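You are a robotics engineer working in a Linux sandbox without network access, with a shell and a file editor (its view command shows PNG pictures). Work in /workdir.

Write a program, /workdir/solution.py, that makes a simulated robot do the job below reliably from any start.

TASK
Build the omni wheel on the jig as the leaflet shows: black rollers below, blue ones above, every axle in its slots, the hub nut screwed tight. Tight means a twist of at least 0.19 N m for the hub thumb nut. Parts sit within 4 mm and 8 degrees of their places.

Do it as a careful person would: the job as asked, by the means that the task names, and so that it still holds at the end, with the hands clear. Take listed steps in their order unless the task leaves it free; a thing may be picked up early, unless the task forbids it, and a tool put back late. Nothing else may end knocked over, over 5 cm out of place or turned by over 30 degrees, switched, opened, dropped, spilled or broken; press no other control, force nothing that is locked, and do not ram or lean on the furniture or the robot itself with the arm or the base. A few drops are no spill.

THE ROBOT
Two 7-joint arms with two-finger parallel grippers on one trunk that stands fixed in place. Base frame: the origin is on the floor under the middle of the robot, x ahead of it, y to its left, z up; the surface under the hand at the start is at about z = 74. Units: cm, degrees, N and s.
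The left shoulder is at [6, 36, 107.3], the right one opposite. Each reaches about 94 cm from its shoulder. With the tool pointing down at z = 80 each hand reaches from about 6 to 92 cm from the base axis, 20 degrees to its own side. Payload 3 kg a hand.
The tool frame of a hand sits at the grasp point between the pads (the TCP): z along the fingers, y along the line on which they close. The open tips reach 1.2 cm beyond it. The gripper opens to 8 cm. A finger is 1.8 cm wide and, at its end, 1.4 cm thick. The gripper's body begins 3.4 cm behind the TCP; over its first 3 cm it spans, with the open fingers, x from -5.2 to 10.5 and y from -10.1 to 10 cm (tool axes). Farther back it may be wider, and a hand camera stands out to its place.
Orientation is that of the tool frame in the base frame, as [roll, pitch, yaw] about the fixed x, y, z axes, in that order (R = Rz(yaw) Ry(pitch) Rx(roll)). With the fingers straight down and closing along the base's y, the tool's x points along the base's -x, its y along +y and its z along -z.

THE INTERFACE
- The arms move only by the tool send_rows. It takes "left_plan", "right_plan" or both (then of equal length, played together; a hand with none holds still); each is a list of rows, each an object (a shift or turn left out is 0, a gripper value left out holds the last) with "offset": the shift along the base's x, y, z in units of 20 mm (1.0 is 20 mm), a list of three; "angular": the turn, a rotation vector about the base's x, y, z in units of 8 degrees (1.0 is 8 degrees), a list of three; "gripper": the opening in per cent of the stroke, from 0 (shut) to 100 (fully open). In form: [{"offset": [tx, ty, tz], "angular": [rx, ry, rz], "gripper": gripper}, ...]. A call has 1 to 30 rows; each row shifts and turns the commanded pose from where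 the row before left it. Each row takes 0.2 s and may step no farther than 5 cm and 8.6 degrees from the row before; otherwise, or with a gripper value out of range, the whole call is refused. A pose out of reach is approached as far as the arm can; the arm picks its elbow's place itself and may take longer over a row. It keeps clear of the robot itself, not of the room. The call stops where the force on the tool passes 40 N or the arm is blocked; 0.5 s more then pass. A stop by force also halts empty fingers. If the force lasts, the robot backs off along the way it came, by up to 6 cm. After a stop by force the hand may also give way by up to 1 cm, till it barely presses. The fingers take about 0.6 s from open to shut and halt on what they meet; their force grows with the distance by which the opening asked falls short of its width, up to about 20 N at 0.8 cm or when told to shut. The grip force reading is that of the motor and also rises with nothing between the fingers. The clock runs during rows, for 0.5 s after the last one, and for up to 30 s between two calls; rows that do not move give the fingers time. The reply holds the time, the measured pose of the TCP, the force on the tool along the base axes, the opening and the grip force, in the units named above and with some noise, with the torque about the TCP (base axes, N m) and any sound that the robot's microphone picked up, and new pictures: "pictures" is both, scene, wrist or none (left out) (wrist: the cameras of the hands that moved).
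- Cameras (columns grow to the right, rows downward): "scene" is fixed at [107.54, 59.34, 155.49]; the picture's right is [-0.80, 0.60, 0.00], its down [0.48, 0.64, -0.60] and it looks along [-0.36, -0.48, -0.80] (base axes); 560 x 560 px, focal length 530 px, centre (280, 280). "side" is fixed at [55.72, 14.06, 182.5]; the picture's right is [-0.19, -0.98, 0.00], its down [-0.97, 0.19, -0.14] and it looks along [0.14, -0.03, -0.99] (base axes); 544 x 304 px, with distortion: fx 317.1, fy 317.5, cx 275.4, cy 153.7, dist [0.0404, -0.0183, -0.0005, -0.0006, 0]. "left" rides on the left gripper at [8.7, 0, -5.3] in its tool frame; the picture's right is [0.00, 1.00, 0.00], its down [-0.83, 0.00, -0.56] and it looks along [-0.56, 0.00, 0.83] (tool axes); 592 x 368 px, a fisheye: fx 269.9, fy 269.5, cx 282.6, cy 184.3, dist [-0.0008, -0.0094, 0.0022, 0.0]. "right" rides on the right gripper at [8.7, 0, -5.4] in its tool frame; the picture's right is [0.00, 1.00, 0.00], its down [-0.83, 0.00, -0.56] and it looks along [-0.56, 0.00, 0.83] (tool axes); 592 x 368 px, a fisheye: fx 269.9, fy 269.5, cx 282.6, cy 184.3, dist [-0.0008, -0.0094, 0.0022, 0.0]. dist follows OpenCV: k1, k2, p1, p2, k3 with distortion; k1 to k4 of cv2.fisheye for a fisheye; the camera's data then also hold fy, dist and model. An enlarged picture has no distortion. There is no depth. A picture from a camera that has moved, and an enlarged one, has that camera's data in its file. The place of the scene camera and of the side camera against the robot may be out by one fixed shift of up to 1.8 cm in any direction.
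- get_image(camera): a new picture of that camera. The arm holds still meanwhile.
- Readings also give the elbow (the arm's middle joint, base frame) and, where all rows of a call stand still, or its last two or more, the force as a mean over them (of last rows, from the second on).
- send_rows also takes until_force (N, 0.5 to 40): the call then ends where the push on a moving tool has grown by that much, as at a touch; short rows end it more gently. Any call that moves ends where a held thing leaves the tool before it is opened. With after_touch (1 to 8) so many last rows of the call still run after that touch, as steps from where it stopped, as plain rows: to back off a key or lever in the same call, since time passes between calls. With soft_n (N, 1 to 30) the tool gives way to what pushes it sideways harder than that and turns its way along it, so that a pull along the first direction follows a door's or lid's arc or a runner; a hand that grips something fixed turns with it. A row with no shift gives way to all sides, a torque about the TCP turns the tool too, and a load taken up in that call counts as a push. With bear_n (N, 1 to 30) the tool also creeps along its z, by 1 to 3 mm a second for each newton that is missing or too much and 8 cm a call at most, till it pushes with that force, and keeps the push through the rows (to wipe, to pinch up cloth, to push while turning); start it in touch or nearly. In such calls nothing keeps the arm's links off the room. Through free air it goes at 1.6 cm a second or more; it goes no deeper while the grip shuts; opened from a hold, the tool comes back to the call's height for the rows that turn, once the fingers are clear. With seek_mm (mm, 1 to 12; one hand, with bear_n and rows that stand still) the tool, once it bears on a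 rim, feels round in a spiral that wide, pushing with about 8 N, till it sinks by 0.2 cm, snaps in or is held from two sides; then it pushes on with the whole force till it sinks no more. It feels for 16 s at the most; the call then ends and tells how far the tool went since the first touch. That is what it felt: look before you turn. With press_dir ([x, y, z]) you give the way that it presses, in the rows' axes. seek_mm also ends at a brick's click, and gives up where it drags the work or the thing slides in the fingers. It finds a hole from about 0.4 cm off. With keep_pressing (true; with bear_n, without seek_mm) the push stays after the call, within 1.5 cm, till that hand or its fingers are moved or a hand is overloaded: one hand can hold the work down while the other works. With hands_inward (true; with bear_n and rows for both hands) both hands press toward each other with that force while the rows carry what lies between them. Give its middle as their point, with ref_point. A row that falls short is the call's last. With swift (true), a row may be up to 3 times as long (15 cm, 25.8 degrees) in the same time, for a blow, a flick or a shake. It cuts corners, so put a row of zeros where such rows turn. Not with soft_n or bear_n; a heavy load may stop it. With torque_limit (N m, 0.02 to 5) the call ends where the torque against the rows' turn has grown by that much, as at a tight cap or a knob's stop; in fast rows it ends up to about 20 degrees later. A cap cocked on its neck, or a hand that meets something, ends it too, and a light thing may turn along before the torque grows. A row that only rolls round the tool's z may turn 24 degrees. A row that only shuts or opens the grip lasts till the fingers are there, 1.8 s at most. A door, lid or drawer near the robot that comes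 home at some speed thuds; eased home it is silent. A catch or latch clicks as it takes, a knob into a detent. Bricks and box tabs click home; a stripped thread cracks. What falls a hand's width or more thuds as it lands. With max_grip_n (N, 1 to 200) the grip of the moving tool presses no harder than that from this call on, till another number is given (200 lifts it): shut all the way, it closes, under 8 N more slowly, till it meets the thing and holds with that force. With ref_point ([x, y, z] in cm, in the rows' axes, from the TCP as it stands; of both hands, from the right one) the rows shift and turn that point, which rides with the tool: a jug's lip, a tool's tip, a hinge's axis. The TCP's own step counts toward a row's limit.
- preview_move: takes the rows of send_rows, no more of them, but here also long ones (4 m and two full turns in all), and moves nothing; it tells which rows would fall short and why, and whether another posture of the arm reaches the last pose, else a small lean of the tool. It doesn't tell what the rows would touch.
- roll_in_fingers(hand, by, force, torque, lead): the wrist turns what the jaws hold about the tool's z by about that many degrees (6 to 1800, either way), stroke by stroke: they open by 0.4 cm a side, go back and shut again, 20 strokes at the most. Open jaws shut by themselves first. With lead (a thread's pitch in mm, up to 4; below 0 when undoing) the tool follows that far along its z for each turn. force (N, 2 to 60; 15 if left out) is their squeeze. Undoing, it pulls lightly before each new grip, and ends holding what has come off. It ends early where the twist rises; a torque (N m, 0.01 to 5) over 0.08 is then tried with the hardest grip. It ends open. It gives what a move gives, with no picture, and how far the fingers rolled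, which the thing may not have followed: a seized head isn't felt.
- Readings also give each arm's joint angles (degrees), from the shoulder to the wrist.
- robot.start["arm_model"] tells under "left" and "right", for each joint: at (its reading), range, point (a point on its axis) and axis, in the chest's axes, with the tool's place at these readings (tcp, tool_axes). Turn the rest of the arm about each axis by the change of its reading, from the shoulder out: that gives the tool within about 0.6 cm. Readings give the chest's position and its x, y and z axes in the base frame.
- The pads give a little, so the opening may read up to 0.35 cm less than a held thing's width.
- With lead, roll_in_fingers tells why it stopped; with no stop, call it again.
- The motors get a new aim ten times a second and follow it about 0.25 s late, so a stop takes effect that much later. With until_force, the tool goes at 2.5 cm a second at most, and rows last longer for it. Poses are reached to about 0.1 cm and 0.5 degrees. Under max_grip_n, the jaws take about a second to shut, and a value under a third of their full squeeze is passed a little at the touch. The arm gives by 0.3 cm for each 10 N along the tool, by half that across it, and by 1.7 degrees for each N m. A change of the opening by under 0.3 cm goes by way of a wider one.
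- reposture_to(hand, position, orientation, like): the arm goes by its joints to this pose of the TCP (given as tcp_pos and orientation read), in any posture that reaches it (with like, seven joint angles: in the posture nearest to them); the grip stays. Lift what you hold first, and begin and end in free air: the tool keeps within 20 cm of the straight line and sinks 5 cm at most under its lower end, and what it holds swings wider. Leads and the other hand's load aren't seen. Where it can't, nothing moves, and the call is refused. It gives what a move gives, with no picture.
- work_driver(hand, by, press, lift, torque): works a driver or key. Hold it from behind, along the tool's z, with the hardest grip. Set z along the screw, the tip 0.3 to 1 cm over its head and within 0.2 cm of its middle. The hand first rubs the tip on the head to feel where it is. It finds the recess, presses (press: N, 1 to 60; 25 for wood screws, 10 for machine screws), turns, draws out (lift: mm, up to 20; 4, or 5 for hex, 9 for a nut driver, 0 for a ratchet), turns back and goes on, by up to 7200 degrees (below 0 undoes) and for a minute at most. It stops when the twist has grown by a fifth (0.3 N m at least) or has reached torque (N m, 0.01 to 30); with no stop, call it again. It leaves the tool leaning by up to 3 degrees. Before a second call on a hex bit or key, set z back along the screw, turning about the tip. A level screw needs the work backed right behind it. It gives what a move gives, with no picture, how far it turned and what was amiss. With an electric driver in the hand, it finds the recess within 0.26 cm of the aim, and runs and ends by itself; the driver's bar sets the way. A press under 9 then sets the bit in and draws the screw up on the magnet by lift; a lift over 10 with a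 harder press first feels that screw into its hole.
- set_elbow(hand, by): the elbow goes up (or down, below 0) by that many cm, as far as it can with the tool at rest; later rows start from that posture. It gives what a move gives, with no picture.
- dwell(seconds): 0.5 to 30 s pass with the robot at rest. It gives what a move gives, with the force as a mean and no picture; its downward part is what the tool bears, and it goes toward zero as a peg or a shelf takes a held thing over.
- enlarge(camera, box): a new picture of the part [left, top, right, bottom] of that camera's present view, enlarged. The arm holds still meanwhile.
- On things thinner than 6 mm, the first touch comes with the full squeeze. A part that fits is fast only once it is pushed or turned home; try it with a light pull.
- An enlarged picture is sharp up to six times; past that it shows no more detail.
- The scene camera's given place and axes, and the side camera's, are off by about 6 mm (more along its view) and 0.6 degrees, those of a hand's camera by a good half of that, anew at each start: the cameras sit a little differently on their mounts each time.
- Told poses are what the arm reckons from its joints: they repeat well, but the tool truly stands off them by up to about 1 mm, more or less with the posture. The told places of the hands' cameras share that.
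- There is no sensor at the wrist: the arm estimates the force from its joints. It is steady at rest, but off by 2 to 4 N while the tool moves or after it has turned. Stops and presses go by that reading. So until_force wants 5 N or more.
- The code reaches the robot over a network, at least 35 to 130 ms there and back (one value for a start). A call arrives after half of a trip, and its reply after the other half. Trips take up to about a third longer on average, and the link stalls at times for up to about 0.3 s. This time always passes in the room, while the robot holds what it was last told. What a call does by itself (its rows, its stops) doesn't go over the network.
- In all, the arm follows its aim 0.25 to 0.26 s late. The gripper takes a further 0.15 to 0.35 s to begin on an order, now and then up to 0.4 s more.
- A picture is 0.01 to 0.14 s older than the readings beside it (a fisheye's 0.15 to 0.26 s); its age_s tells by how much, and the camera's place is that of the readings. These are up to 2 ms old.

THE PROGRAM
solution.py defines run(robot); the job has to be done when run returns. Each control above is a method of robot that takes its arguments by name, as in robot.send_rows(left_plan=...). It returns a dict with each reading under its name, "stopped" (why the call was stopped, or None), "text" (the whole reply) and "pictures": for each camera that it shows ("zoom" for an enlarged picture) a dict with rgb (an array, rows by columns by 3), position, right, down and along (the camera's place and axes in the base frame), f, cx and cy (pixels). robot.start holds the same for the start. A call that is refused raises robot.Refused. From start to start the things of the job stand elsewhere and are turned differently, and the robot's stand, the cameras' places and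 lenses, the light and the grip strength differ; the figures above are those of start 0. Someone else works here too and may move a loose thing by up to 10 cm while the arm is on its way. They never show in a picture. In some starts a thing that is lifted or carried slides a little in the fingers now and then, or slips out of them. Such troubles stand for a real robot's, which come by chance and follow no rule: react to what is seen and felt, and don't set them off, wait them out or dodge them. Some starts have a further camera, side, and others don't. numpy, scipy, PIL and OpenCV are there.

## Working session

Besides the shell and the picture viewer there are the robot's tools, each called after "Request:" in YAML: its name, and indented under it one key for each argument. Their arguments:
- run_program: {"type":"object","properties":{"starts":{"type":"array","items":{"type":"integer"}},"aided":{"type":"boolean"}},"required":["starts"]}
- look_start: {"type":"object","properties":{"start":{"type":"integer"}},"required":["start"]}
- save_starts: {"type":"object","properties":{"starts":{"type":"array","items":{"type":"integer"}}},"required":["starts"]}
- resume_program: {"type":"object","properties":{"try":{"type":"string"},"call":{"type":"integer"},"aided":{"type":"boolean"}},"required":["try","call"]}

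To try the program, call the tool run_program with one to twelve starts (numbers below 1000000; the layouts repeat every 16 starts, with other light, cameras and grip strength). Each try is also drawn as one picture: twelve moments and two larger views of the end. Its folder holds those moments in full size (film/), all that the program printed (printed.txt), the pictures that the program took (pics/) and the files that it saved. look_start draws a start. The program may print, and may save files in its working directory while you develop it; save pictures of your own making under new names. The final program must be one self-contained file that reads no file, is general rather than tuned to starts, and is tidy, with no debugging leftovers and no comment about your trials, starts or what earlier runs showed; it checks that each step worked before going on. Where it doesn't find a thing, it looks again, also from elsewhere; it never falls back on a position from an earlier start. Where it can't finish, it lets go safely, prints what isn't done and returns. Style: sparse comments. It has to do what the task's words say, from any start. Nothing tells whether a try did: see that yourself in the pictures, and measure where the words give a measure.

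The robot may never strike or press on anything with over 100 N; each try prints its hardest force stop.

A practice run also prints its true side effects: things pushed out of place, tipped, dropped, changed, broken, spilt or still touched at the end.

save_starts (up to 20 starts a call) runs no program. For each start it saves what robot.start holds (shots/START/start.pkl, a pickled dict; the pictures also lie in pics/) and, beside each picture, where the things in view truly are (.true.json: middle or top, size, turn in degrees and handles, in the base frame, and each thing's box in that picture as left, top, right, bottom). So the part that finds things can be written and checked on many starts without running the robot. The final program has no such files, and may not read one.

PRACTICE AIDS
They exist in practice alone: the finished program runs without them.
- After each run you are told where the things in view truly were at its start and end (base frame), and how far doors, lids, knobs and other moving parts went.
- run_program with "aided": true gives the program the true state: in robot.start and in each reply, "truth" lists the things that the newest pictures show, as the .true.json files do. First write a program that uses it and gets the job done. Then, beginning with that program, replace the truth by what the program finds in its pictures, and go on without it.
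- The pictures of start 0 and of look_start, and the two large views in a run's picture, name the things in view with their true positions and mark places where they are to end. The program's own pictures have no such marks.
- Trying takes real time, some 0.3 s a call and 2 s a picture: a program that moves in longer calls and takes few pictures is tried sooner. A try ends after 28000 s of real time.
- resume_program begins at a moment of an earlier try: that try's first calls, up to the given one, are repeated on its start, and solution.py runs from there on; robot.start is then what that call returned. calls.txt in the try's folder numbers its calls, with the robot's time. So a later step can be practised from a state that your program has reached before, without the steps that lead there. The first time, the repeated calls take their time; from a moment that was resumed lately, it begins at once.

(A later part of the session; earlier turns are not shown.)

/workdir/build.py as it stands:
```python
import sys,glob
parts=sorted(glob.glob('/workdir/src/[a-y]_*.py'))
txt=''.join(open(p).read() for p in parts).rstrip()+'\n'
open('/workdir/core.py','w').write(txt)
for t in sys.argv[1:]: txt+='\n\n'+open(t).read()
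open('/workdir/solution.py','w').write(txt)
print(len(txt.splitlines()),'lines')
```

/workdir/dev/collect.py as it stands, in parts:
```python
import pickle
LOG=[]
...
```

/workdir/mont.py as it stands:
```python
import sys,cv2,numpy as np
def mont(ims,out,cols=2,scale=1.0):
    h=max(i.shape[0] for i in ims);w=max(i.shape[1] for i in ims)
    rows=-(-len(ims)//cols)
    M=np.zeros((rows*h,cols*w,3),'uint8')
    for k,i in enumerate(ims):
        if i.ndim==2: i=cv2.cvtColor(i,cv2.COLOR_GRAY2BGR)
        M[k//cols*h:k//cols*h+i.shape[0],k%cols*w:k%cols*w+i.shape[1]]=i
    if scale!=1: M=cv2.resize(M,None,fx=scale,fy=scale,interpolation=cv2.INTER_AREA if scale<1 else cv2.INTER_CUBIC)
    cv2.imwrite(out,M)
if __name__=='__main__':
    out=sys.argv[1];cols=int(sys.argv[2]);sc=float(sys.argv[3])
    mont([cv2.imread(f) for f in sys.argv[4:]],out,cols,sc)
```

Request:
run_program:
  starts: [16,17,18,19,20,21,22,23]
  aided: true

```text
start 16: the program ran to its end; ended at 63 s after 29 calls; force stops 0; side effects: none; picture: runs/008_start16/film.png
truly, at the start (base frame, cm): wheel hub middle [77.6, 1.6, 78.3], turned 95.0 degrees; red spoke plate middle [85.3, 21.8, 74.7], turned 163.0 degrees; white spoke plate middle [85.6, -11.8, 75.2], turned -94.0 degrees; yellow cover plate middle [79.0, 40.6, 74.7], turned -91.0 degrees; black roller middle [62.0, 36.6, 75.6], turned -90.0 degrees; black roller middle [62.0, 32.0, 75.6], turned -90.0 degrees; black roller middle [62.0, 27.4, 75.6], turned -90.0 degrees; black roller middle [62.0, 22.8, 75.6], turned -90.0 degrees; black roller middle [62.0, 18.2, 75.6], turned -90.0 degrees; black roller middle [62.0, 13.6, 75.6], turned -90.0 degrees; blue roller middle [62.0, 4.6, 75.6], turned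 -90.0 degrees; blue roller middle [62.0, 0.0, 75.6], turned -90.0 degrees; blue roller middle [62.0, -4.6, 75.6], turned -90.0 degrees; blue roller middle [62.0, -9.2, 75.6], turned -90.0 degrees; blue roller middle [62.0, -13.8, 75.6], turned -90.0 degrees; blue roller middle [62.0, -18.4, 75.6], turned -90.0 degrees
truly, at the end (base frame, cm): wheel hub middle [77.6, 1.6, 78.3], turned 95.0 degrees; red spoke plate middle [85.3, 21.8, 74.7], turned 163.0 degrees; white spoke plate middle [85.6, -11.8, 75.2], turned -94.0 degrees; yellow cover plate middle [79.0, 40.6, 74.7], turned -91.0 degrees; black roller middle [62.0, 36.6, 75.6], turned -90.0 degrees; black roller middle [62.0, 32.0, 75.6], turned -90.0 degrees; black roller middle [62.0, 27.4, 75.6], turned -90.0 degrees; black roller middle [62.0, 22.8, 75.6], turned -90.0 degrees; black roller middle [62.0, 18.2, 75.6], turned -90.0 degrees; black roller middle [62.0, 13.6, 75.6], turned -90.0 degrees; blue roller middle [62.0, 4.6, 75.6], turned -90.0 degrees; blue roller middle [62.0, 0.0, 75.6], turned -90.0 degrees; blue roller middle [62.0, -4.6, 75.6], turned -90.0 degrees; blue roller middle [62.0, -9.2, 75.6], turned -90.0 degrees; blue roller middle [62.0, -13.8, 75.6], turned -90.0 degrees; blue roller middle [62.0, -18.4, 75.6], turned -90.0 degrees
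None
survey left 382 [294. 317.] [62.02 35.99 99.97] [ 0.02 -0.01 -0.03]
None
survey left 382 [294. 317.] [ 61.94  10.02 100.  ] [-0.06  0.02  0.  ]
[62.  25.1 75.6]
None 22.20826486704466 [ 62.  21.  90.   0.  -0. 119.]
cal left 661 [309. 410.] [62.39 20.86 89.99] [-0.05 -0.05 -0.04]
None 12.702452542812253 [65. 26. 91. -0. 20. 43.]
cal left 537 [290. 274.] [65.44 26.09 90.78] [ 0.03  0.02 -0.02]
None 22.0478465938466 [ 64.  30.  90.  -0.  -0. -30.]
cal left 596 [254. 393.] [64.24 30.04 90.06] [-0.03  0.08  0.03]
None 27.695601707938373 [  65.   26.   91.   -0.  -20. -116.]
cal left 563 [320. 363.] [64.54 25.83 90.77] [-0.09  0.   -0.05]
None
survey right 381 [298. 316.] [ 61.97 -35.99  99.98] [-0.03  0.01 -0.02]
None
survey right 383 [297. 316.] [ 61.91 -10.01  99.97] [-0.09 -0.01 -0.03]
[62.  -6.9 75.6]
None 16.408126677497492 [  61.   -4.   90.   -0.   -0. -118.]
cal right 699 [294. 391.] [61.47 -3.57 90.04] [ 0.04 -0.04 -0.03]
None 7.942050173039924 [ 66.  -9.  91.   0.  20. -42.]
cal right 597 [308. 298.] [65.81 -9.15 90.71] [-0.01 -0.04  0.01]
None 16.33546938266781 [ 66. -12.  90.   0.   0.  30.]
cal right 617 [354. 372.] [ 65.57 -11.87  90.02] [-0.   -0.09 -0.05]
None 20.868128993566714 [ 65.  -6.  91.  -0. -20. 116.]
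cal right 563 [320. 363.] [64.65 -6.45 90.84] [ 0.01 -0.12 -0.02]

start 17: the program ran to its end; ended at 64 s after 29 calls; force stops 0; side effects: none; picture: runs/008_start17/film.png
truly, at the start (base frame, cm): wheel hub middle [83.5, -23.2, 78.3], turned 8.0 degrees; red spoke plate middle [77.4, 23.1, 74.7], turned 53.0 degrees; white spoke plate middle [80.8, -6.5, 75.2], turned -122.0 degrees; yellow cover plate middle [74.0, 42.5, 74.7], turned -90.0 degrees; black roller middle [62.0, 36.6, 75.6], turned -90.0 degrees; black roller middle [62.0, 32.0, 75.6], turned -90.0 degrees; black roller middle [62.0, 27.4, 75.6], turned -90.0 degrees; black roller middle [62.0, 22.8, 75.6], turned -90.0 degrees; black roller middle [62.0, 18.2, 75.6], turned -90.0 degrees; black roller middle [62.0, 13.6, 75.6], turned -90.0 degrees; blue roller middle [62.0, 4.6, 75.6], turned -90.0 degrees; blue roller middle [62.0, 0.0, 75.6], turned -90.0 degrees; blue roller middle [62.0, -4.6, 75.6], turned -90.0 degrees; blue roller middle [62.0, -9.2, 75.6], turned -90.0 degrees; blue roller middle [62.0, -13.8, 75.6], turned -90.0 degrees; blue roller middle [62.0, -18.4, 75.6], turned -90.0 degrees
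truly, at the end (base frame, cm): wheel hub middle [83.5, -23.2, 78.3], turned 8.0 degrees; red spoke plate middle [77.4, 23.1, 74.7], turned 53.0 degrees; white spoke plate middle [80.8, -6.5, 75.2], turned -122.0 degrees; yellow cover plate middle [74.0, 42.5, 74.7], turned -90.0 degrees; black roller middle [62.0, 36.6, 75.6], turned -90.0 degrees; black roller middle [62.0, 32.0, 75.6], turned -90.0 degrees; black roller middle [62.0, 27.4, 75.6], turned -90.0 degrees; black roller middle [62.0, 22.8, 75.6], turned -90.0 degrees; black roller middle [62.0, 18.2, 75.6], turned -90.0 degrees; black roller middle [62.0, 13.6, 75.6], turned -90.0 degrees; blue roller middle [62.0, 4.6, 75.6], turned -90.0 degrees; blue roller middle [62.0, 0.0, 75.6], turned -90.0 degrees; blue roller middle [62.0, -4.6, 75.6], turned -90.0 degrees; blue roller middle [62.0, -9.2, 75.6], turned -90.0 degrees; blue roller middle [62.0, -13.8, 75.6], turned -90.0 degrees; blue roller middle [62.0, -18.4, 75.6], turned -90.0 degrees
None
survey left 382 [297. 317.] [ 62.01  36.01 100.05] [0.01 0.01 0.05]
None
survey left 384 [298. 316.] [ 62.01   9.95 100.  ] [ 0.01 -0.05  0.  ]
[62.  25.1 75.6]
None 22.101876505860737 [ 63.  21.  90.   0.  -0. 119.]
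cal left 661 [306. 410.] [62.55 20.85 90.05] [ 0.03 -0.05  0.02]
None 12.650741173646075 [65. 26. 91. -0. 20. 44.]
cal left 540 [292. 270.] [65.34 25.97 90.85] [-0.09 -0.03  0.05]
None 22.082791820019594 [ 64.  30.  90.  -0.  -0. -30.]
cal left 590 [254. 395.] [64.2  29.84 90.06] [-0.   -0.07  0.03]
None 27.716479995452417 [  65.   26.   91.   -0.  -20. -116.]
cal left 565 [321. 364.] [64.51 25.85 90.84] [-0.08 -0.05  0.04]
None
survey right 382 [299. 319.] [ 62.   -36.01 100.05] [ 0.   -0.01  0.05]
None
survey right 384 [298. 316.] [ 62.01 -10.05 100.05] [ 0.01 -0.05  0.05]
[62.  -6.9 75.6]
None 16.534389717437556 [  61.   -4.   90.   -0.   -0. -118.]
cal right 699 [294. 391.] [61.27 -3.7  90.15] [-0.05 -0.05  0.07]
None 7.901361765011771 [ 66.  -9.  91.   0.  20. -42.]
cal right 597 [305. 298.] [65.95 -9.29 90.65] [ 0.05 -0.04 -0.03]
None 16.154554508762622 [ 66. -12.  90.   0.   0.  30.]
cal right 614 [352. 374.] [ 65.8  -11.77  90.05] [ 0.07 -0.01 -0.03]
None 20.78474750898507 [ 65.  -6.  91.  -0. -20. 115.]
cal right 563 [317. 359.] [64.7  -6.13 90.79] [ 0.09  0.04 -0.07]

start 18: the program ran to its end; ended at 62 s after 29 calls; force stops 0; side effects: none; picture: runs/008_start18/film.png
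truly, at the start (base frame, cm): wheel hub middle [85.5, -30.8, 78.3], turned -113.0 degrees; red spoke plate middle [82.6, 24.3, 74.7], turned 91.0 degrees; white spoke plate middle [84.9, -8.4, 75.2], turned -8.0 degrees; yellow cover plate middle [85.6, 43.1, 74.7], turned -94.0 degrees; black roller middle [67.0, 36.5, 75.6], turned -90.0 degrees; black roller middle [67.0, 31.9, 75.6], turned -90.0 degrees; black roller middle [67.0, 27.3, 75.6], turned -90.0 degrees; black roller middle [67.0, 22.7, 75.6], turned -90.0 degrees; black roller middle [67.0, 18.1, 75.6], turned -90.0 degrees; black roller middle [67.0, 13.5, 75.6], turned -90.0 degrees; blue roller middle [67.0, 4.5, 75.6], turned -90.0 degrees; blue roller middle [67.0, -0.1, 75.6], turned -90.0 degrees; blue roller middle [67.0, -4.7, 75.6], turned -90.0 degrees; blue roller middle [67.0, -9.3, 75.6], turned -90.0 degrees; blue roller middle [67.0, -13.9, 75.6], turned -90.0 degrees; blue roller middle [67.0, -18.5, 75.6], turned -90.0 degrees
truly, at the end (base frame, cm): wheel hub middle [85.5, -30.8, 78.3], turned -113.0 degrees; red spoke plate middle [82.6, 24.3, 74.7], turned 91.0 degrees; white spoke plate middle [84.9, -8.4, 75.2], turned -8.0 degrees; yellow cover plate middle [85.6, 43.1, 74.7], turned -94.0 degrees; black roller middle [67.0, 36.5, 75.6], turned -90.0 degrees; black roller middle [67.0, 31.9, 75.6], turned -90.0 degrees; black roller middle [67.0, 27.3, 75.6], turned -90.0 degrees; black roller middle [67.0, 22.7, 75.6], turned -90.0 degrees; black roller middle [67.0, 18.1, 75.6], turned -90.0 degrees; black roller middle [67.0, 13.5, 75.6], turned -90.0 degrees; blue roller middle [67.0, 4.5, 75.6], turned -90.0 degrees; blue roller middle [67.0, -0.1, 75.6],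 turned -90.0 degrees; blue roller middle [67.0, -4.7, 75.6], turned -90.0 degrees; blue roller middle [67.0, -9.3, 75.6], turned -90.0 degrees; blue roller middle [67.0, -13.9, 75.6], turned -90.0 degrees; blue roller middle [67.0, -18.5, 75.6], turned -90.0 degrees
None
survey left 383 [297. 316.] [ 61.96  36.03 100.02] [-0.04  0.03  0.02]
None
survey left 384 [298. 316.] [ 61.95  10.03 100.01] [-0.05  0.03  0.01]
[67.  25.  75.6]
None 17.240784047580576 [ 68.  21.  90.   0.  -0. 119.]
cal left 658 [313. 409.] [67.41 20.83 90.05] [-0.11  0.03  0.02]
None 7.697773549270977 [70. 26. 91. -0. 20. 44.]
cal left 535 [289. 268.] [70.28 25.87 90.76] [-0.15 -0.03 -0.04]
None 17.099344619152227 [ 69.  30.  90.  -0.  -0. -30.]
cal left 589 [251. 395.] [69.09 29.8  89.98] [-0.11 -0.01 -0.05]
None 22.78008264003632 [  70.   26.   91.   -0.  -20. -116.]
cal left 565 [324. 364.] [69.49 25.78 90.85] [-0.1  -0.02  0.04]
None
survey right 383 [297. 316.] [ 61.95 -35.96 100.03] [-0.05  0.04  0.03]
None
survey right 381 [296. 316.] [ 61.97 -10.03  99.96] [-0.03 -0.03 -0.04]
[67.  -7.  75.6]
None 11.914069313576675 [  67.   -4.   90.   -0.   -0. -118.]
cal right 725 [296. 403.] [66.51 -3.54 90.1 ] [-0.02 -0.01  0.01]
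None 3.26813423995776 [ 71.  -9.  91.   0.  20. -42.]
cal right 586 [305. 291.] [70.8  -9.14 90.7 ] [ 0.02 -0.06 -0.04]
None 11.809809458903324 [ 70. -12.  90.   0.   0.  30.]
cal right 611 [351. 376.] [ 70.42 -11.96  90.12] [-0.01 -0.07  0.03]
None 16.528877005952687 [ 70.  -7.  91.  -0. -20. 116.]
cal right 561 [313. 361.] [69.64 -6.73 90.83] [ 0.   -0.16 -0.06]

start 19: the program ran to its end; ended at 64 s after 29 calls; force stops 0; side effects: none; picture: runs/008_start19/film.png
truly, at the start (base frame, cm): wheel hub middle [94.0, -42.3, 78.3], turned 25.0 degrees; red spoke plate middle [78.8, 8.1, 74.7], turned -34.0 degrees; white spoke plate middle [80.1, -23.5, 75.2], turned 54.0 degrees; yellow cover plate middle [75.6, 27.4, 74.7], turned -90.0 degrees; black roller middle [62.0, 21.6, 75.6], turned -90.0 degrees; black roller middle [62.0, 17.0, 75.6], turned -90.0 degrees; black roller middle [62.0, 12.4, 75.6], turned -90.0 degrees; black roller middle [62.0, 7.8, 75.6], turned -90.0 degrees; black roller middle [62.0, 3.2, 75.6], turned -90.0 degrees; black roller middle [62.0, -1.4, 75.6], turned -90.0 degrees; blue roller middle [62.0, -10.4, 75.6], turned -90.0 degrees; blue roller middle [62.0, -15.0, 75.6], turned -90.0 degrees; blue roller middle [62.0, -19.6, 75.6], turned -90.0 degrees; blue roller middle [62.0, -24.2, 75.6], turned -90.0 degrees; blue roller middle [62.0, -28.8, 75.6], turned -90.0 degrees; blue roller middle [62.0, -33.4, 75.6], turned -90.0 degrees
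truly, at the end (base frame, cm): wheel hub middle [94.0, -42.3, 78.3], turned 25.0 degrees; red spoke plate middle [78.8, 8.1, 74.7], turned -34.0 degrees; white spoke plate middle [80.1, -23.5, 75.2], turned 54.0 degrees; yellow cover plate middle [75.6, 27.4, 74.7], turned -90.0 degrees; black roller middle [62.0, 21.6, 75.6], turned -90.0 degrees; black roller middle [62.0, 17.0, 75.6], turned -90.0 degrees; black roller middle [62.0, 12.4, 75.6], turned -90.0 degrees; black roller middle [62.0, 7.8, 75.6], turned -90.0 degrees; black roller middle [62.0, 3.2, 75.6], turned -90.0 degrees; black roller middle [62.0, -1.4, 75.6], turned -90.0 degrees; blue roller middle [62.0, -10.4, 75.6], turned -90.0 degrees; blue roller middle [62.0, -15.0, 75.6], turned -90.0 degrees; blue roller middle [62.0, -19.6, 75.6], turned -90.0 degrees; blue roller middle [62.0, -24.2, 75.6], turned -90.0 degrees; blue roller middle [62.0, -28.8, 75.6], turned -90.0 degrees; blue roller middle [62.0, -33.4, 75.6], turned -90.0 degrees
None
survey left 384 [296. 317.] [ 61.96  36.05 100.03] [-0.04  0.05  0.03]
None
survey left 384 [298. 316.] [ 61.98  10.05 100.02] [-0.02  0.05  0.02]
[62.  10.1 75.6]
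None 17.784678030377307 [ 62.   7.  90.   0.  -0. 118.]
cal left 732 [299. 407.] [61.56  6.8  90.  ] [-0.02  0.11  0.01]
None 8.988757476958043 [66. 12. 91. -0. 20. 42.]
cal left 586 [292. 291.] [65.88 12.23 90.67] [0.07 0.08 0.05]
None 17.55363528241213 [ 65.  15.  90.  -0.   0. -30.]
cal left 610 [241. 379.] [65.43 14.97 90.03] [-0.    0.06  0.04]
None 22.440867918335705 [  65.   10.   91.    0.  -20. -116.]
cal left 564 [285. 361.] [64.63  9.65 90.81] [ 0.03 -0.02  0.04]
None
survey right 383 [294. 314.] [ 61.92 -36.02  99.94] [-0.08 -0.02 -0.06]
None
survey right 381 [293. 316.] [62.   -9.99 99.95] [ 0.    0.01 -0.05]
[ 62.  -21.9  75.6]
None 21.370341099296 [  62.  -18.   90.   -0.   -0. -119.]
cal right 682 [297. 413.] [ 62.36 -17.94  90.07] [-0.03 -0.06 -0.02]
None 12.005302899093785 [ 66. -23.  91.   0.  20. -43.]
cal right 547 [304. 267.] [ 65.43 -23.02  90.85] [-0.14 -0.04  0.04]
None 21.439812356332112 [ 64. -27.  90.   0.  -0.  30.]
cal right 592 [347. 391.] [ 64.26 -26.68  90.07] [-0.16 -0.03 -0.02]
None 27.0480396704711 [ 65. -22.  91.   0. -20. 116.]
cal right 563 [280. 363.] [ 64.48 -22.5   90.88] [-0.03 -0.02  0.04]

start 20: the program ran to its end; ended at 62 s after 29 calls; force stops 0; side effects: none; picture: runs/008_start20/film.png
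truly, at the start (base frame, cm): wheel hub middle [83.7, -26.5, 78.3], turned 151.0 degrees; red spoke plate middle [83.4, 19.0, 74.7], turned 158.0 degrees; white spoke plate middle [82.3, -9.7, 75.2], turned 38.0 degrees; yellow cover plate middle [79.6, 38.9, 74.7], turned 168.0 degrees; black roller middle [62.0, 31.5, 75.6], turned -90.0 degrees; black roller middle [62.0, 26.9, 75.6], turned -90.0 degrees; black roller middle [62.0, 22.3, 75.6], turned -90.0 degrees; black roller middle [62.0, 17.7, 75.6], turned -90.0 degrees; black roller middle [62.0, 13.1, 75.6], turned -90.0 degrees; black roller middle [62.0, 8.5, 75.6], turned -90.0 degrees; blue roller middle [62.0, -0.5, 75.6], turned -90.0 degrees; blue roller middle [62.0, -5.1, 75.6], turned -90.0 degrees; blue roller middle [62.0, -9.7, 75.6], turned -90.0 degrees; blue roller middle [62.0, -14.3, 75.6], turned -90.0 degrees; blue roller middle [62.0, -18.9, 75.6], turned -90.0 degrees; blue roller middle [62.0, -23.5, 75.6], turned -90.0 degrees
truly, at the end (base frame, cm): wheel hub middle [83.7, -26.5, 78.3], turned 151.0 degrees; red spoke plate middle [83.4, 19.0, 74.7], turned 158.0 degrees; white spoke plate middle [82.3, -9.7, 75.2], turned 38.0 degrees; yellow cover plate middle [79.6, 38.9, 74.7], turned 168.0 degrees; black roller middle [62.0, 31.5, 75.6], turned -90.0 degrees; black roller middle [62.0, 26.9, 75.6], turned -90.0 degrees; black roller middle [62.0, 22.3, 75.6], turned -90.0 degrees; black roller middle [62.0, 17.7, 75.6], turned -90.0 degrees; black roller middle [62.0, 13.1, 75.6], turned -90.0 degrees; black roller middle [62.0, 8.5, 75.6], turned -90.0 degrees; blue roller middle [62.0, -0.5, 75.6], turned -90.0 degrees; blue roller middle [62.0, -5.1, 75.6],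 turned -90.0 degrees; blue roller middle [62.0, -9.7, 75.6], turned -90.0 degrees; blue roller middle [62.0, -14.3, 75.6], turned -90.0 degrees; blue roller middle [62.0, -18.9, 75.6], turned -90.0 degrees; blue roller middle [62.0, -23.5, 75.6], turned -90.0 degrees
None
survey left 384 [296. 316.] [ 62.04  36.04 100.03] [0.04 0.04 0.03]
None
survey left 381 [296. 317.] [62.02 10.04 99.96] [ 0.02  0.04 -0.04]
[62.  20.  75.6]
None 21.049378263234004 [ 62.  16.  90.   0.  -0. 119.]
cal left 689 [288. 414.] [62.2  16.13 90.11] [0.04 0.05 0.05]
None 11.716926015716616 [66. 21. 91. -0. 20. 43.]
cal left 554 [286. 269.] [65.49 21.33 90.88] [-0.08  0.    0.11]
None 20.92806926048543 [ 65.  25.  90.  -0.  -0. -30.]
cal left 592 [250. 390.] [64.57 24.82 90.11] [-0.09 -0.    0.05]
None 26.43334095192776 [  65.   20.   91.   -0.  -20. -116.]
cal left 561 [308. 358.] [64.64 20.35 90.87] [0.05 0.01 0.04]
None
survey right 383 [297. 316.] [ 61.91 -35.98  99.96] [-0.09  0.02 -0.04]
None
survey right 383 [297. 316.] [ 61.94  -9.97 100.  ] [-0.06  0.03  0.  ]
[ 62.  -12.   75.6]
None 18.56847156265369 [  62.   -8.   90.   -0.   -0. -118.]
cal right 756 [299. 413.] [61.59 -8.44 90.01] [-0.06  0.04 -0.07]
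None 9.632475264839861 [ 66. -14.  91.   0.  20. -42.]
cal right 575 [305. 287.] [ 65.81 -13.88  90.72] [ 0.05  0.07 -0.01]
None 18.328250703958695 [ 65. -17.  90.   0.   0.  30.]
cal right 601 [352. 382.] [ 65.27 -16.8   90.04] [-0.04  0.05 -0.04]
None 23.353302309785114 [ 65. -12.  91.  -0. -20. 116.]
cal right 561 [302. 360.] [ 64.64 -11.65  90.86] [ 0.03  0.04 -0.  ]

start 21: the program ran to its end; ended at 62 s after 29 calls; force stops 0; side effects: none; picture: runs/008_start21/film.png
truly, at the start (base frame, cm): wheel hub middle [71.9, -28.1, 78.3], turned -47.0 degrees; red spoke plate middle [74.6, 18.1, 74.7], turned 174.0 degrees; white spoke plate middle [75.6, -11.3, 75.2], turned 11.0 degrees; yellow cover plate middle [78.2, 36.6, 74.7], turned 100.0 degrees; black roller middle [62.0, 31.5, 75.6], turned -90.0 degrees; black roller middle [62.0, 26.9, 75.6], turned -90.0 degrees; black roller middle [62.0, 22.3, 75.6], turned -90.0 degrees; black roller middle [62.0, 17.7, 75.6], turned -90.0 degrees; black roller middle [62.0, 13.1, 75.6], turned -90.0 degrees; black roller middle [62.0, 8.5, 75.6], turned -90.0 degrees; blue roller middle [62.0, -0.5, 75.6], turned -90.0 degrees; blue roller middle [62.0, -5.1, 75.6], turned -90.0 degrees; blue roller middle [62.0, -9.7, 75.6], turned -90.0 degrees; blue roller middle [62.0, -14.3, 75.6], turned -90.0 degrees; blue roller middle [62.0, -18.9, 75.6], turned -90.0 degrees; blue roller middle [62.0, -23.5, 75.6], turned -90.0 degrees
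truly, at the end (base frame, cm): wheel hub middle [71.9, -28.1, 78.3], turned -47.0 degrees; red spoke plate middle [74.6, 18.1, 74.7], turned 174.0 degrees; white spoke plate middle [75.6, -11.3, 75.2], turned 11.0 degrees; yellow cover plate middle [78.2, 36.6, 74.7], turned 100.0 degrees; black roller middle [62.0, 31.5, 75.6], turned -90.0 degrees; black roller middle [62.0, 26.9, 75.6], turned -90.0 degrees; black roller middle [62.0, 22.3, 75.6], turned -90.0 degrees; black roller middle [62.0, 17.7, 75.6], turned -90.0 degrees; black roller middle [62.0, 13.1, 75.6], turned -90.0 degrees; black roller middle [62.0, 8.5, 75.6], turned -90.0 degrees; blue roller middle [62.0, -0.5, 75.6], turned -90.0 degrees; blue roller middle [62.0, -5.1, 75.6], turned -90.0 degrees; blue roller middle [62.0, -9.7, 75.6], turned -90.0 degrees; blue roller middle [62.0, -14.3, 75.6], turned -90.0 degrees; blue roller middle [62.0, -18.9, 75.6], turned -90.0 degrees; blue roller middle [62.0, -23.5, 75.6], turned -90.0 degrees
None
survey left 382 [297. 317.] [ 61.95  36.01 100.  ] [-0.05  0.01  0.  ]
None
survey left 382 [299. 317.] [ 62.01  10.03 100.01] [0.01 0.03 0.01]
[62.  20.  75.6]
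None 20.986829123416747 [ 62.  16.  90.   0.  -0. 119.]
cal left 700 [289. 416.] [62.17 16.08 90.08] [-0.04  0.01  0.06]
None 11.6986454995981 [66. 21. 91. -0. 20. 43.]
cal left 549 [286. 269.] [65.5  21.25 90.75] [-0.07 -0.02  0.01]
None 20.958818792524426 [ 65.  25.  90.  -0.  -0. -30.]
cal left 590 [251. 392.] [64.63 24.74 90.06] [ 0.02 -0.06  0.04]
None 26.448150037628473 [  65.   20.   91.   -0.  -20. -116.]
cal left 561 [310. 360.] [64.61 20.28 90.79] [ 0.03 -0.11 -0.01]
None
survey right 381 [298. 317.] [ 61.98 -36.02 100.  ] [-0.02 -0.02  0.  ]
None
survey right 382 [297. 317.] [ 62.06 -10.   100.04] [0.06 0.   0.04]
[ 62.  -12.   75.6]
None 18.562347425375492 [  62.   -9.   90.   -0.   -0. -118.]
cal right 755 [302. 422.] [61.7  -8.61 90.13] [ 0.04 -0.05  0.07]
None 9.54508663964242 [ 66. -14.  91.   0.  20. -42.]
cal right 575 [305. 284.] [ 65.92 -14.02  90.61] [ 0.09 -0.06 -0.08]
None 18.237710409941172 [ 65. -17.  90.   0.   0.  30.]
cal right 605 [350. 378.] [ 65.34 -16.86  90.  ] [-0.01 -0.08 -0.06]
None 23.358910934695537 [ 65. -12.  91.  -0. -20. 116.]
cal right 561 [305. 363.] [ 64.57 -11.74  90.82] [ 0.02 -0.09 -0.01]

start 22: the program ran to its end; ended at 61 s after 28 calls; force stops 0; side effects: none; picture: runs/008_start22/film.png
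truly, at the start (base frame, cm): wheel hub middle [87.5, -39.6, 78.3], turned -51.0 degrees; red spoke plate middle [79.1, 14.1, 74.7], turned -18.0 degrees; white spoke plate middle [77.3, -18.1, 75.2], turned -35.0 degrees; yellow cover plate middle [74.0, 32.5, 74.7], turned -90.0 degrees; black roller middle [62.0, 26.5, 75.6], turned -90.0 degrees; black roller middle [62.0, 21.9, 75.6], turned -90.0 degrees; black roller middle [62.0, 17.3, 75.6], turned -90.0 degrees; black roller middle [62.0, 12.7, 75.6], turned -90.0 degrees; black roller middle [62.0, 8.1, 75.6], turned -90.0 degrees; black roller middle [62.0, 3.5, 75.6], turned -90.0 degrees; blue roller middle [62.0, -5.5, 75.6], turned -90.0 degrees; blue roller middle [62.0, -10.1, 75.6], turned -90.0 degrees; blue roller middle [62.0, -14.7, 75.6], turned -90.0 degrees; blue roller middle [62.0, -19.3, 75.6], turned -90.0 degrees; blue roller middle [62.0, -23.9, 75.6], turned -90.0 degrees; blue roller middle [62.0, -28.5, 75.6], turned -90.0 degrees
truly, at the end (base frame, cm): wheel hub middle [87.5, -39.6, 78.3], turned -51.0 degrees; red spoke plate middle [79.1, 14.1, 74.7], turned -18.0 degrees; white spoke plate middle [77.3, -18.1, 75.2], turned -35.0 degrees; yellow cover plate middle [74.0, 32.5, 74.7], turned -90.0 degrees; black roller middle [62.0, 26.5, 75.6], turned -90.0 degrees; black roller middle [62.0, 21.9, 75.6], turned -90.0 degrees; black roller middle [62.0, 17.3, 75.6], turned -90.0 degrees; black roller middle [62.0, 12.7, 75.6], turned -90.0 degrees; black roller middle [62.0, 8.1, 75.6], turned -90.0 degrees; black roller middle [62.0, 3.5, 75.6], turned -90.0 degrees; blue roller middle [62.0, -5.5, 75.6], turned -90.0 degrees; blue roller middle [62.0, -10.1, 75.6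], turned -90.0 degrees; blue roller middle [62.0, -14.7, 75.6], turned -90.0 degrees; blue roller middle [62.0, -19.3, 75.6], turned -90.0 degrees; blue roller middle [62.0, -23.9, 75.6], turned -90.0 degrees; blue roller middle [62.0, -28.5, 75.6], turned -90.0 degrees
None
survey left 384 [298. 317.] [ 62.06  36.   100.05] [0.06 0.   0.05]
None
survey left 384 [298. 317.] [ 62.03  10.04 100.04] [0.03 0.04 0.04]
[62.  15.  75.6]
None 19.493229086433047 [ 62.  11.  90.   0.  -0. 118.]
cal left 743 [288. 420.] [61.92 11.27 90.01] [ 0.03 -0.05 -0.02]
None 10.439532835177985 [66. 17. 91. -0. 20. 42.]
cal left 565 [289. 276.] [65.72 16.68 90.72] [0.03 0.02 0.01]
None 19.405359492391007 [ 65.  20.  90.  -0.   0. -30.]
cal left 595 [245. 386.] [65.   19.75 90.02] [-0.01 -0.07 -0.01]
None 24.621998012752215 [  65.   15.   91.    0.  -20. -116.]
cal left 561 [297. 360.] [64.63 14.99 90.86] [0.04 0.   0.05]
None
survey right 383 [299. 316.] [ 61.98 -36.   100.02] [-0.02  0.    0.02]
None
survey right 383 [297. 316.] [ 62.01 -10.03 100.02] [ 0.01 -0.03  0.02]
[ 62.  -17.   75.6]
None 20.23467993344699 [  62.  -13.   90.   -0.   -0. -118.]
cal right 719 [310. 416.] [ 61.95 -13.32  90.07] [ 0.01 -0.   -0.02]
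None 10.915028276280957 [ 66. -19.  91.   0.  20. -42.]
cal right 557 [304. 271.] [ 65.71 -18.65  90.76] [-0.01 -0.03 -0.  ]
None 19.930321079781137 [ 65. -22.  90.   0.  -0.  30.]
cal right 595 [349. 389.] [ 64.95 -21.78  90.12] [-0.03  0.01  0.03]
None 25.395197885219588 [ 65. -17.  91.   0. -20. 116.]
cal right 561 [294. 362.] [ 64.44 -16.95  90.89] [-0.1   0.07  0.03]

start 23: the program ran to its end; ended at 62 s after 29 calls; force stops 0; side effects: none; picture: runs/008_start23/film.png
truly, at the start (base frame, cm): wheel hub middle [66.4, -25.9, 78.3], turned -10.0 degrees; red spoke plate middle [78.2, 31.5, 74.7], turned 37.0 degrees; white spoke plate middle [81.0, -2.3, 75.2], turned 58.0 degrees; yellow cover plate middle [74.4, 53.1, 74.7], turned -178.0 degrees; black roller middle [62.0, 41.5, 75.6], turned -90.0 degrees; black roller middle [62.0, 36.9, 75.6], turned -90.0 degrees; black roller middle [62.0, 32.3, 75.6], turned -90.0 degrees; black roller middle [62.0, 27.7, 75.6], turned -90.0 degrees; black roller middle [62.0, 23.1, 75.6], turned -90.0 degrees; black roller middle [62.0, 18.5, 75.6], turned -90.0 degrees; blue roller middle [62.0, 9.5, 75.6], turned -90.0 degrees; blue roller middle [62.0, 4.9, 75.6], turned -90.0 degrees; blue roller middle [62.0, 0.3, 75.6], turned -90.0 degrees; blue roller middle [62.0, -4.3, 75.6], turned -90.0 degrees; blue roller middle [62.0, -8.9, 75.6], turned -90.0 degrees; blue roller middle [62.0, -13.5, 75.6], turned -90.0 degrees
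truly, at the end (base frame, cm): wheel hub middle [66.4, -25.9, 78.3], turned -10.0 degrees; red spoke plate middle [78.2, 31.5, 74.7], turned 37.0 degrees; white spoke plate middle [81.0, -2.3, 75.2], turned 58.0 degrees; yellow cover plate middle [74.4, 53.1, 74.7], turned -178.0 degrees; black roller middle [62.0, 41.5, 75.6], turned -90.0 degrees; black roller middle [62.0, 36.9, 75.6], turned -90.0 degrees; black roller middle [62.0, 32.3, 75.6], turned -90.0 degrees; black roller middle [62.0, 27.7, 75.6], turned -90.0 degrees; black roller middle [62.0, 23.1, 75.6], turned -90.0 degrees; black roller middle [62.0, 18.5, 75.6], turned -90.0 degrees; blue roller middle [62.0, 9.5, 75.6], turned -90.0 degrees; blue roller middle [62.0, 4.9, 75.6], turned -90.0 degrees; blue roller middle [62.0, 0.3, 75.6], turned -90.0 degrees; blue roller middle [62.0, -4.3, 75.6], turned -90.0 degrees; blue roller middle [62.0, -8.9, 75.6], turned -90.0 degrees; blue roller middle [62.0, -13.5, 75.6], turned -90.0 degrees
None
survey left 384 [296. 316.] [61.94 35.98 99.96] [-0.06 -0.02 -0.04]
None
survey left 383 [297. 316.] [ 61.94   9.99 100.  ] [-0.06 -0.01  0.  ]
[62.  30.  75.6]
None 22.82493703161046 [ 63.  26.  90.   0.  -0. 119.]
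cal left 631 [328. 408.] [62.84 25.74 90.  ] [-0.03  0.02 -0.04]
None 13.133743078631653 [65. 31. 91. -0. 20. 44.]
cal left 530 [294. 272.] [65.49 30.55 90.72] [ 0.02  0.02 -0.08]
None 22.72709418498335 [ 64.  35.  90.  -0.  -0. -30.]
cal left 593 [261. 397.] [63.89 34.68 89.96] [ 0.01  0.03 -0.08]
None 28.635056817737805 [  64.   31.   91.   -0.  -20. -116.]
cal left 567 [331. 362.] [64.41 31.14 90.62] [-0.02  0.02 -0.14]
None
survey right 383 [299. 316.] [ 61.93 -36.    99.96] [-0.07  0.   -0.04]
None
survey right 383 [297. 316.] [ 61.93  -9.99 100.01] [-0.07  0.01  0.01]
[62.  -2.  75.6]
None 14.133310080106241 [  61.    1.   90.   -0.   -0. -118.]
cal right 656 [290. 370.] [61.23  0.96 90.05] [-0.04 -0.02 -0.01]
None 5.857284714770188 [ 66.  -4.  91.   0.  20. -41.]
cal right 620 [308. 311.] [66.08 -4.46 90.55] [-0.04  0.03 -0.03]
None 13.896871787624832 [66. -7. 90.  0.  0. 30.]
cal right 630 [349. 371.] [65.92 -6.66 90.04] [-0.03  0.02 -0.02]
None 18.238327887669556 [ 64.  -1.  91.  -0. -20. 115.]
cal right 570 [327. 362.] [64.48 -1.08 90.88] [ 0.03 -0.03  0.09]
```

```bash
cd /workdir; sed -i 's/^import pickle$/import pickle\nprint=lambda *a,**k: None/' dev/collect.py; python3 build.py dev/collect.py; python3 - <<'E'
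import pickle
from mont import mont
L=pickle.load(open('runs/008_start19/log.pkl','rb'))
mont([l['picture']['rgb'][:,:,::-1] for l in L],'v/a.png',4,.75)
E
```

```text
530 lines
```

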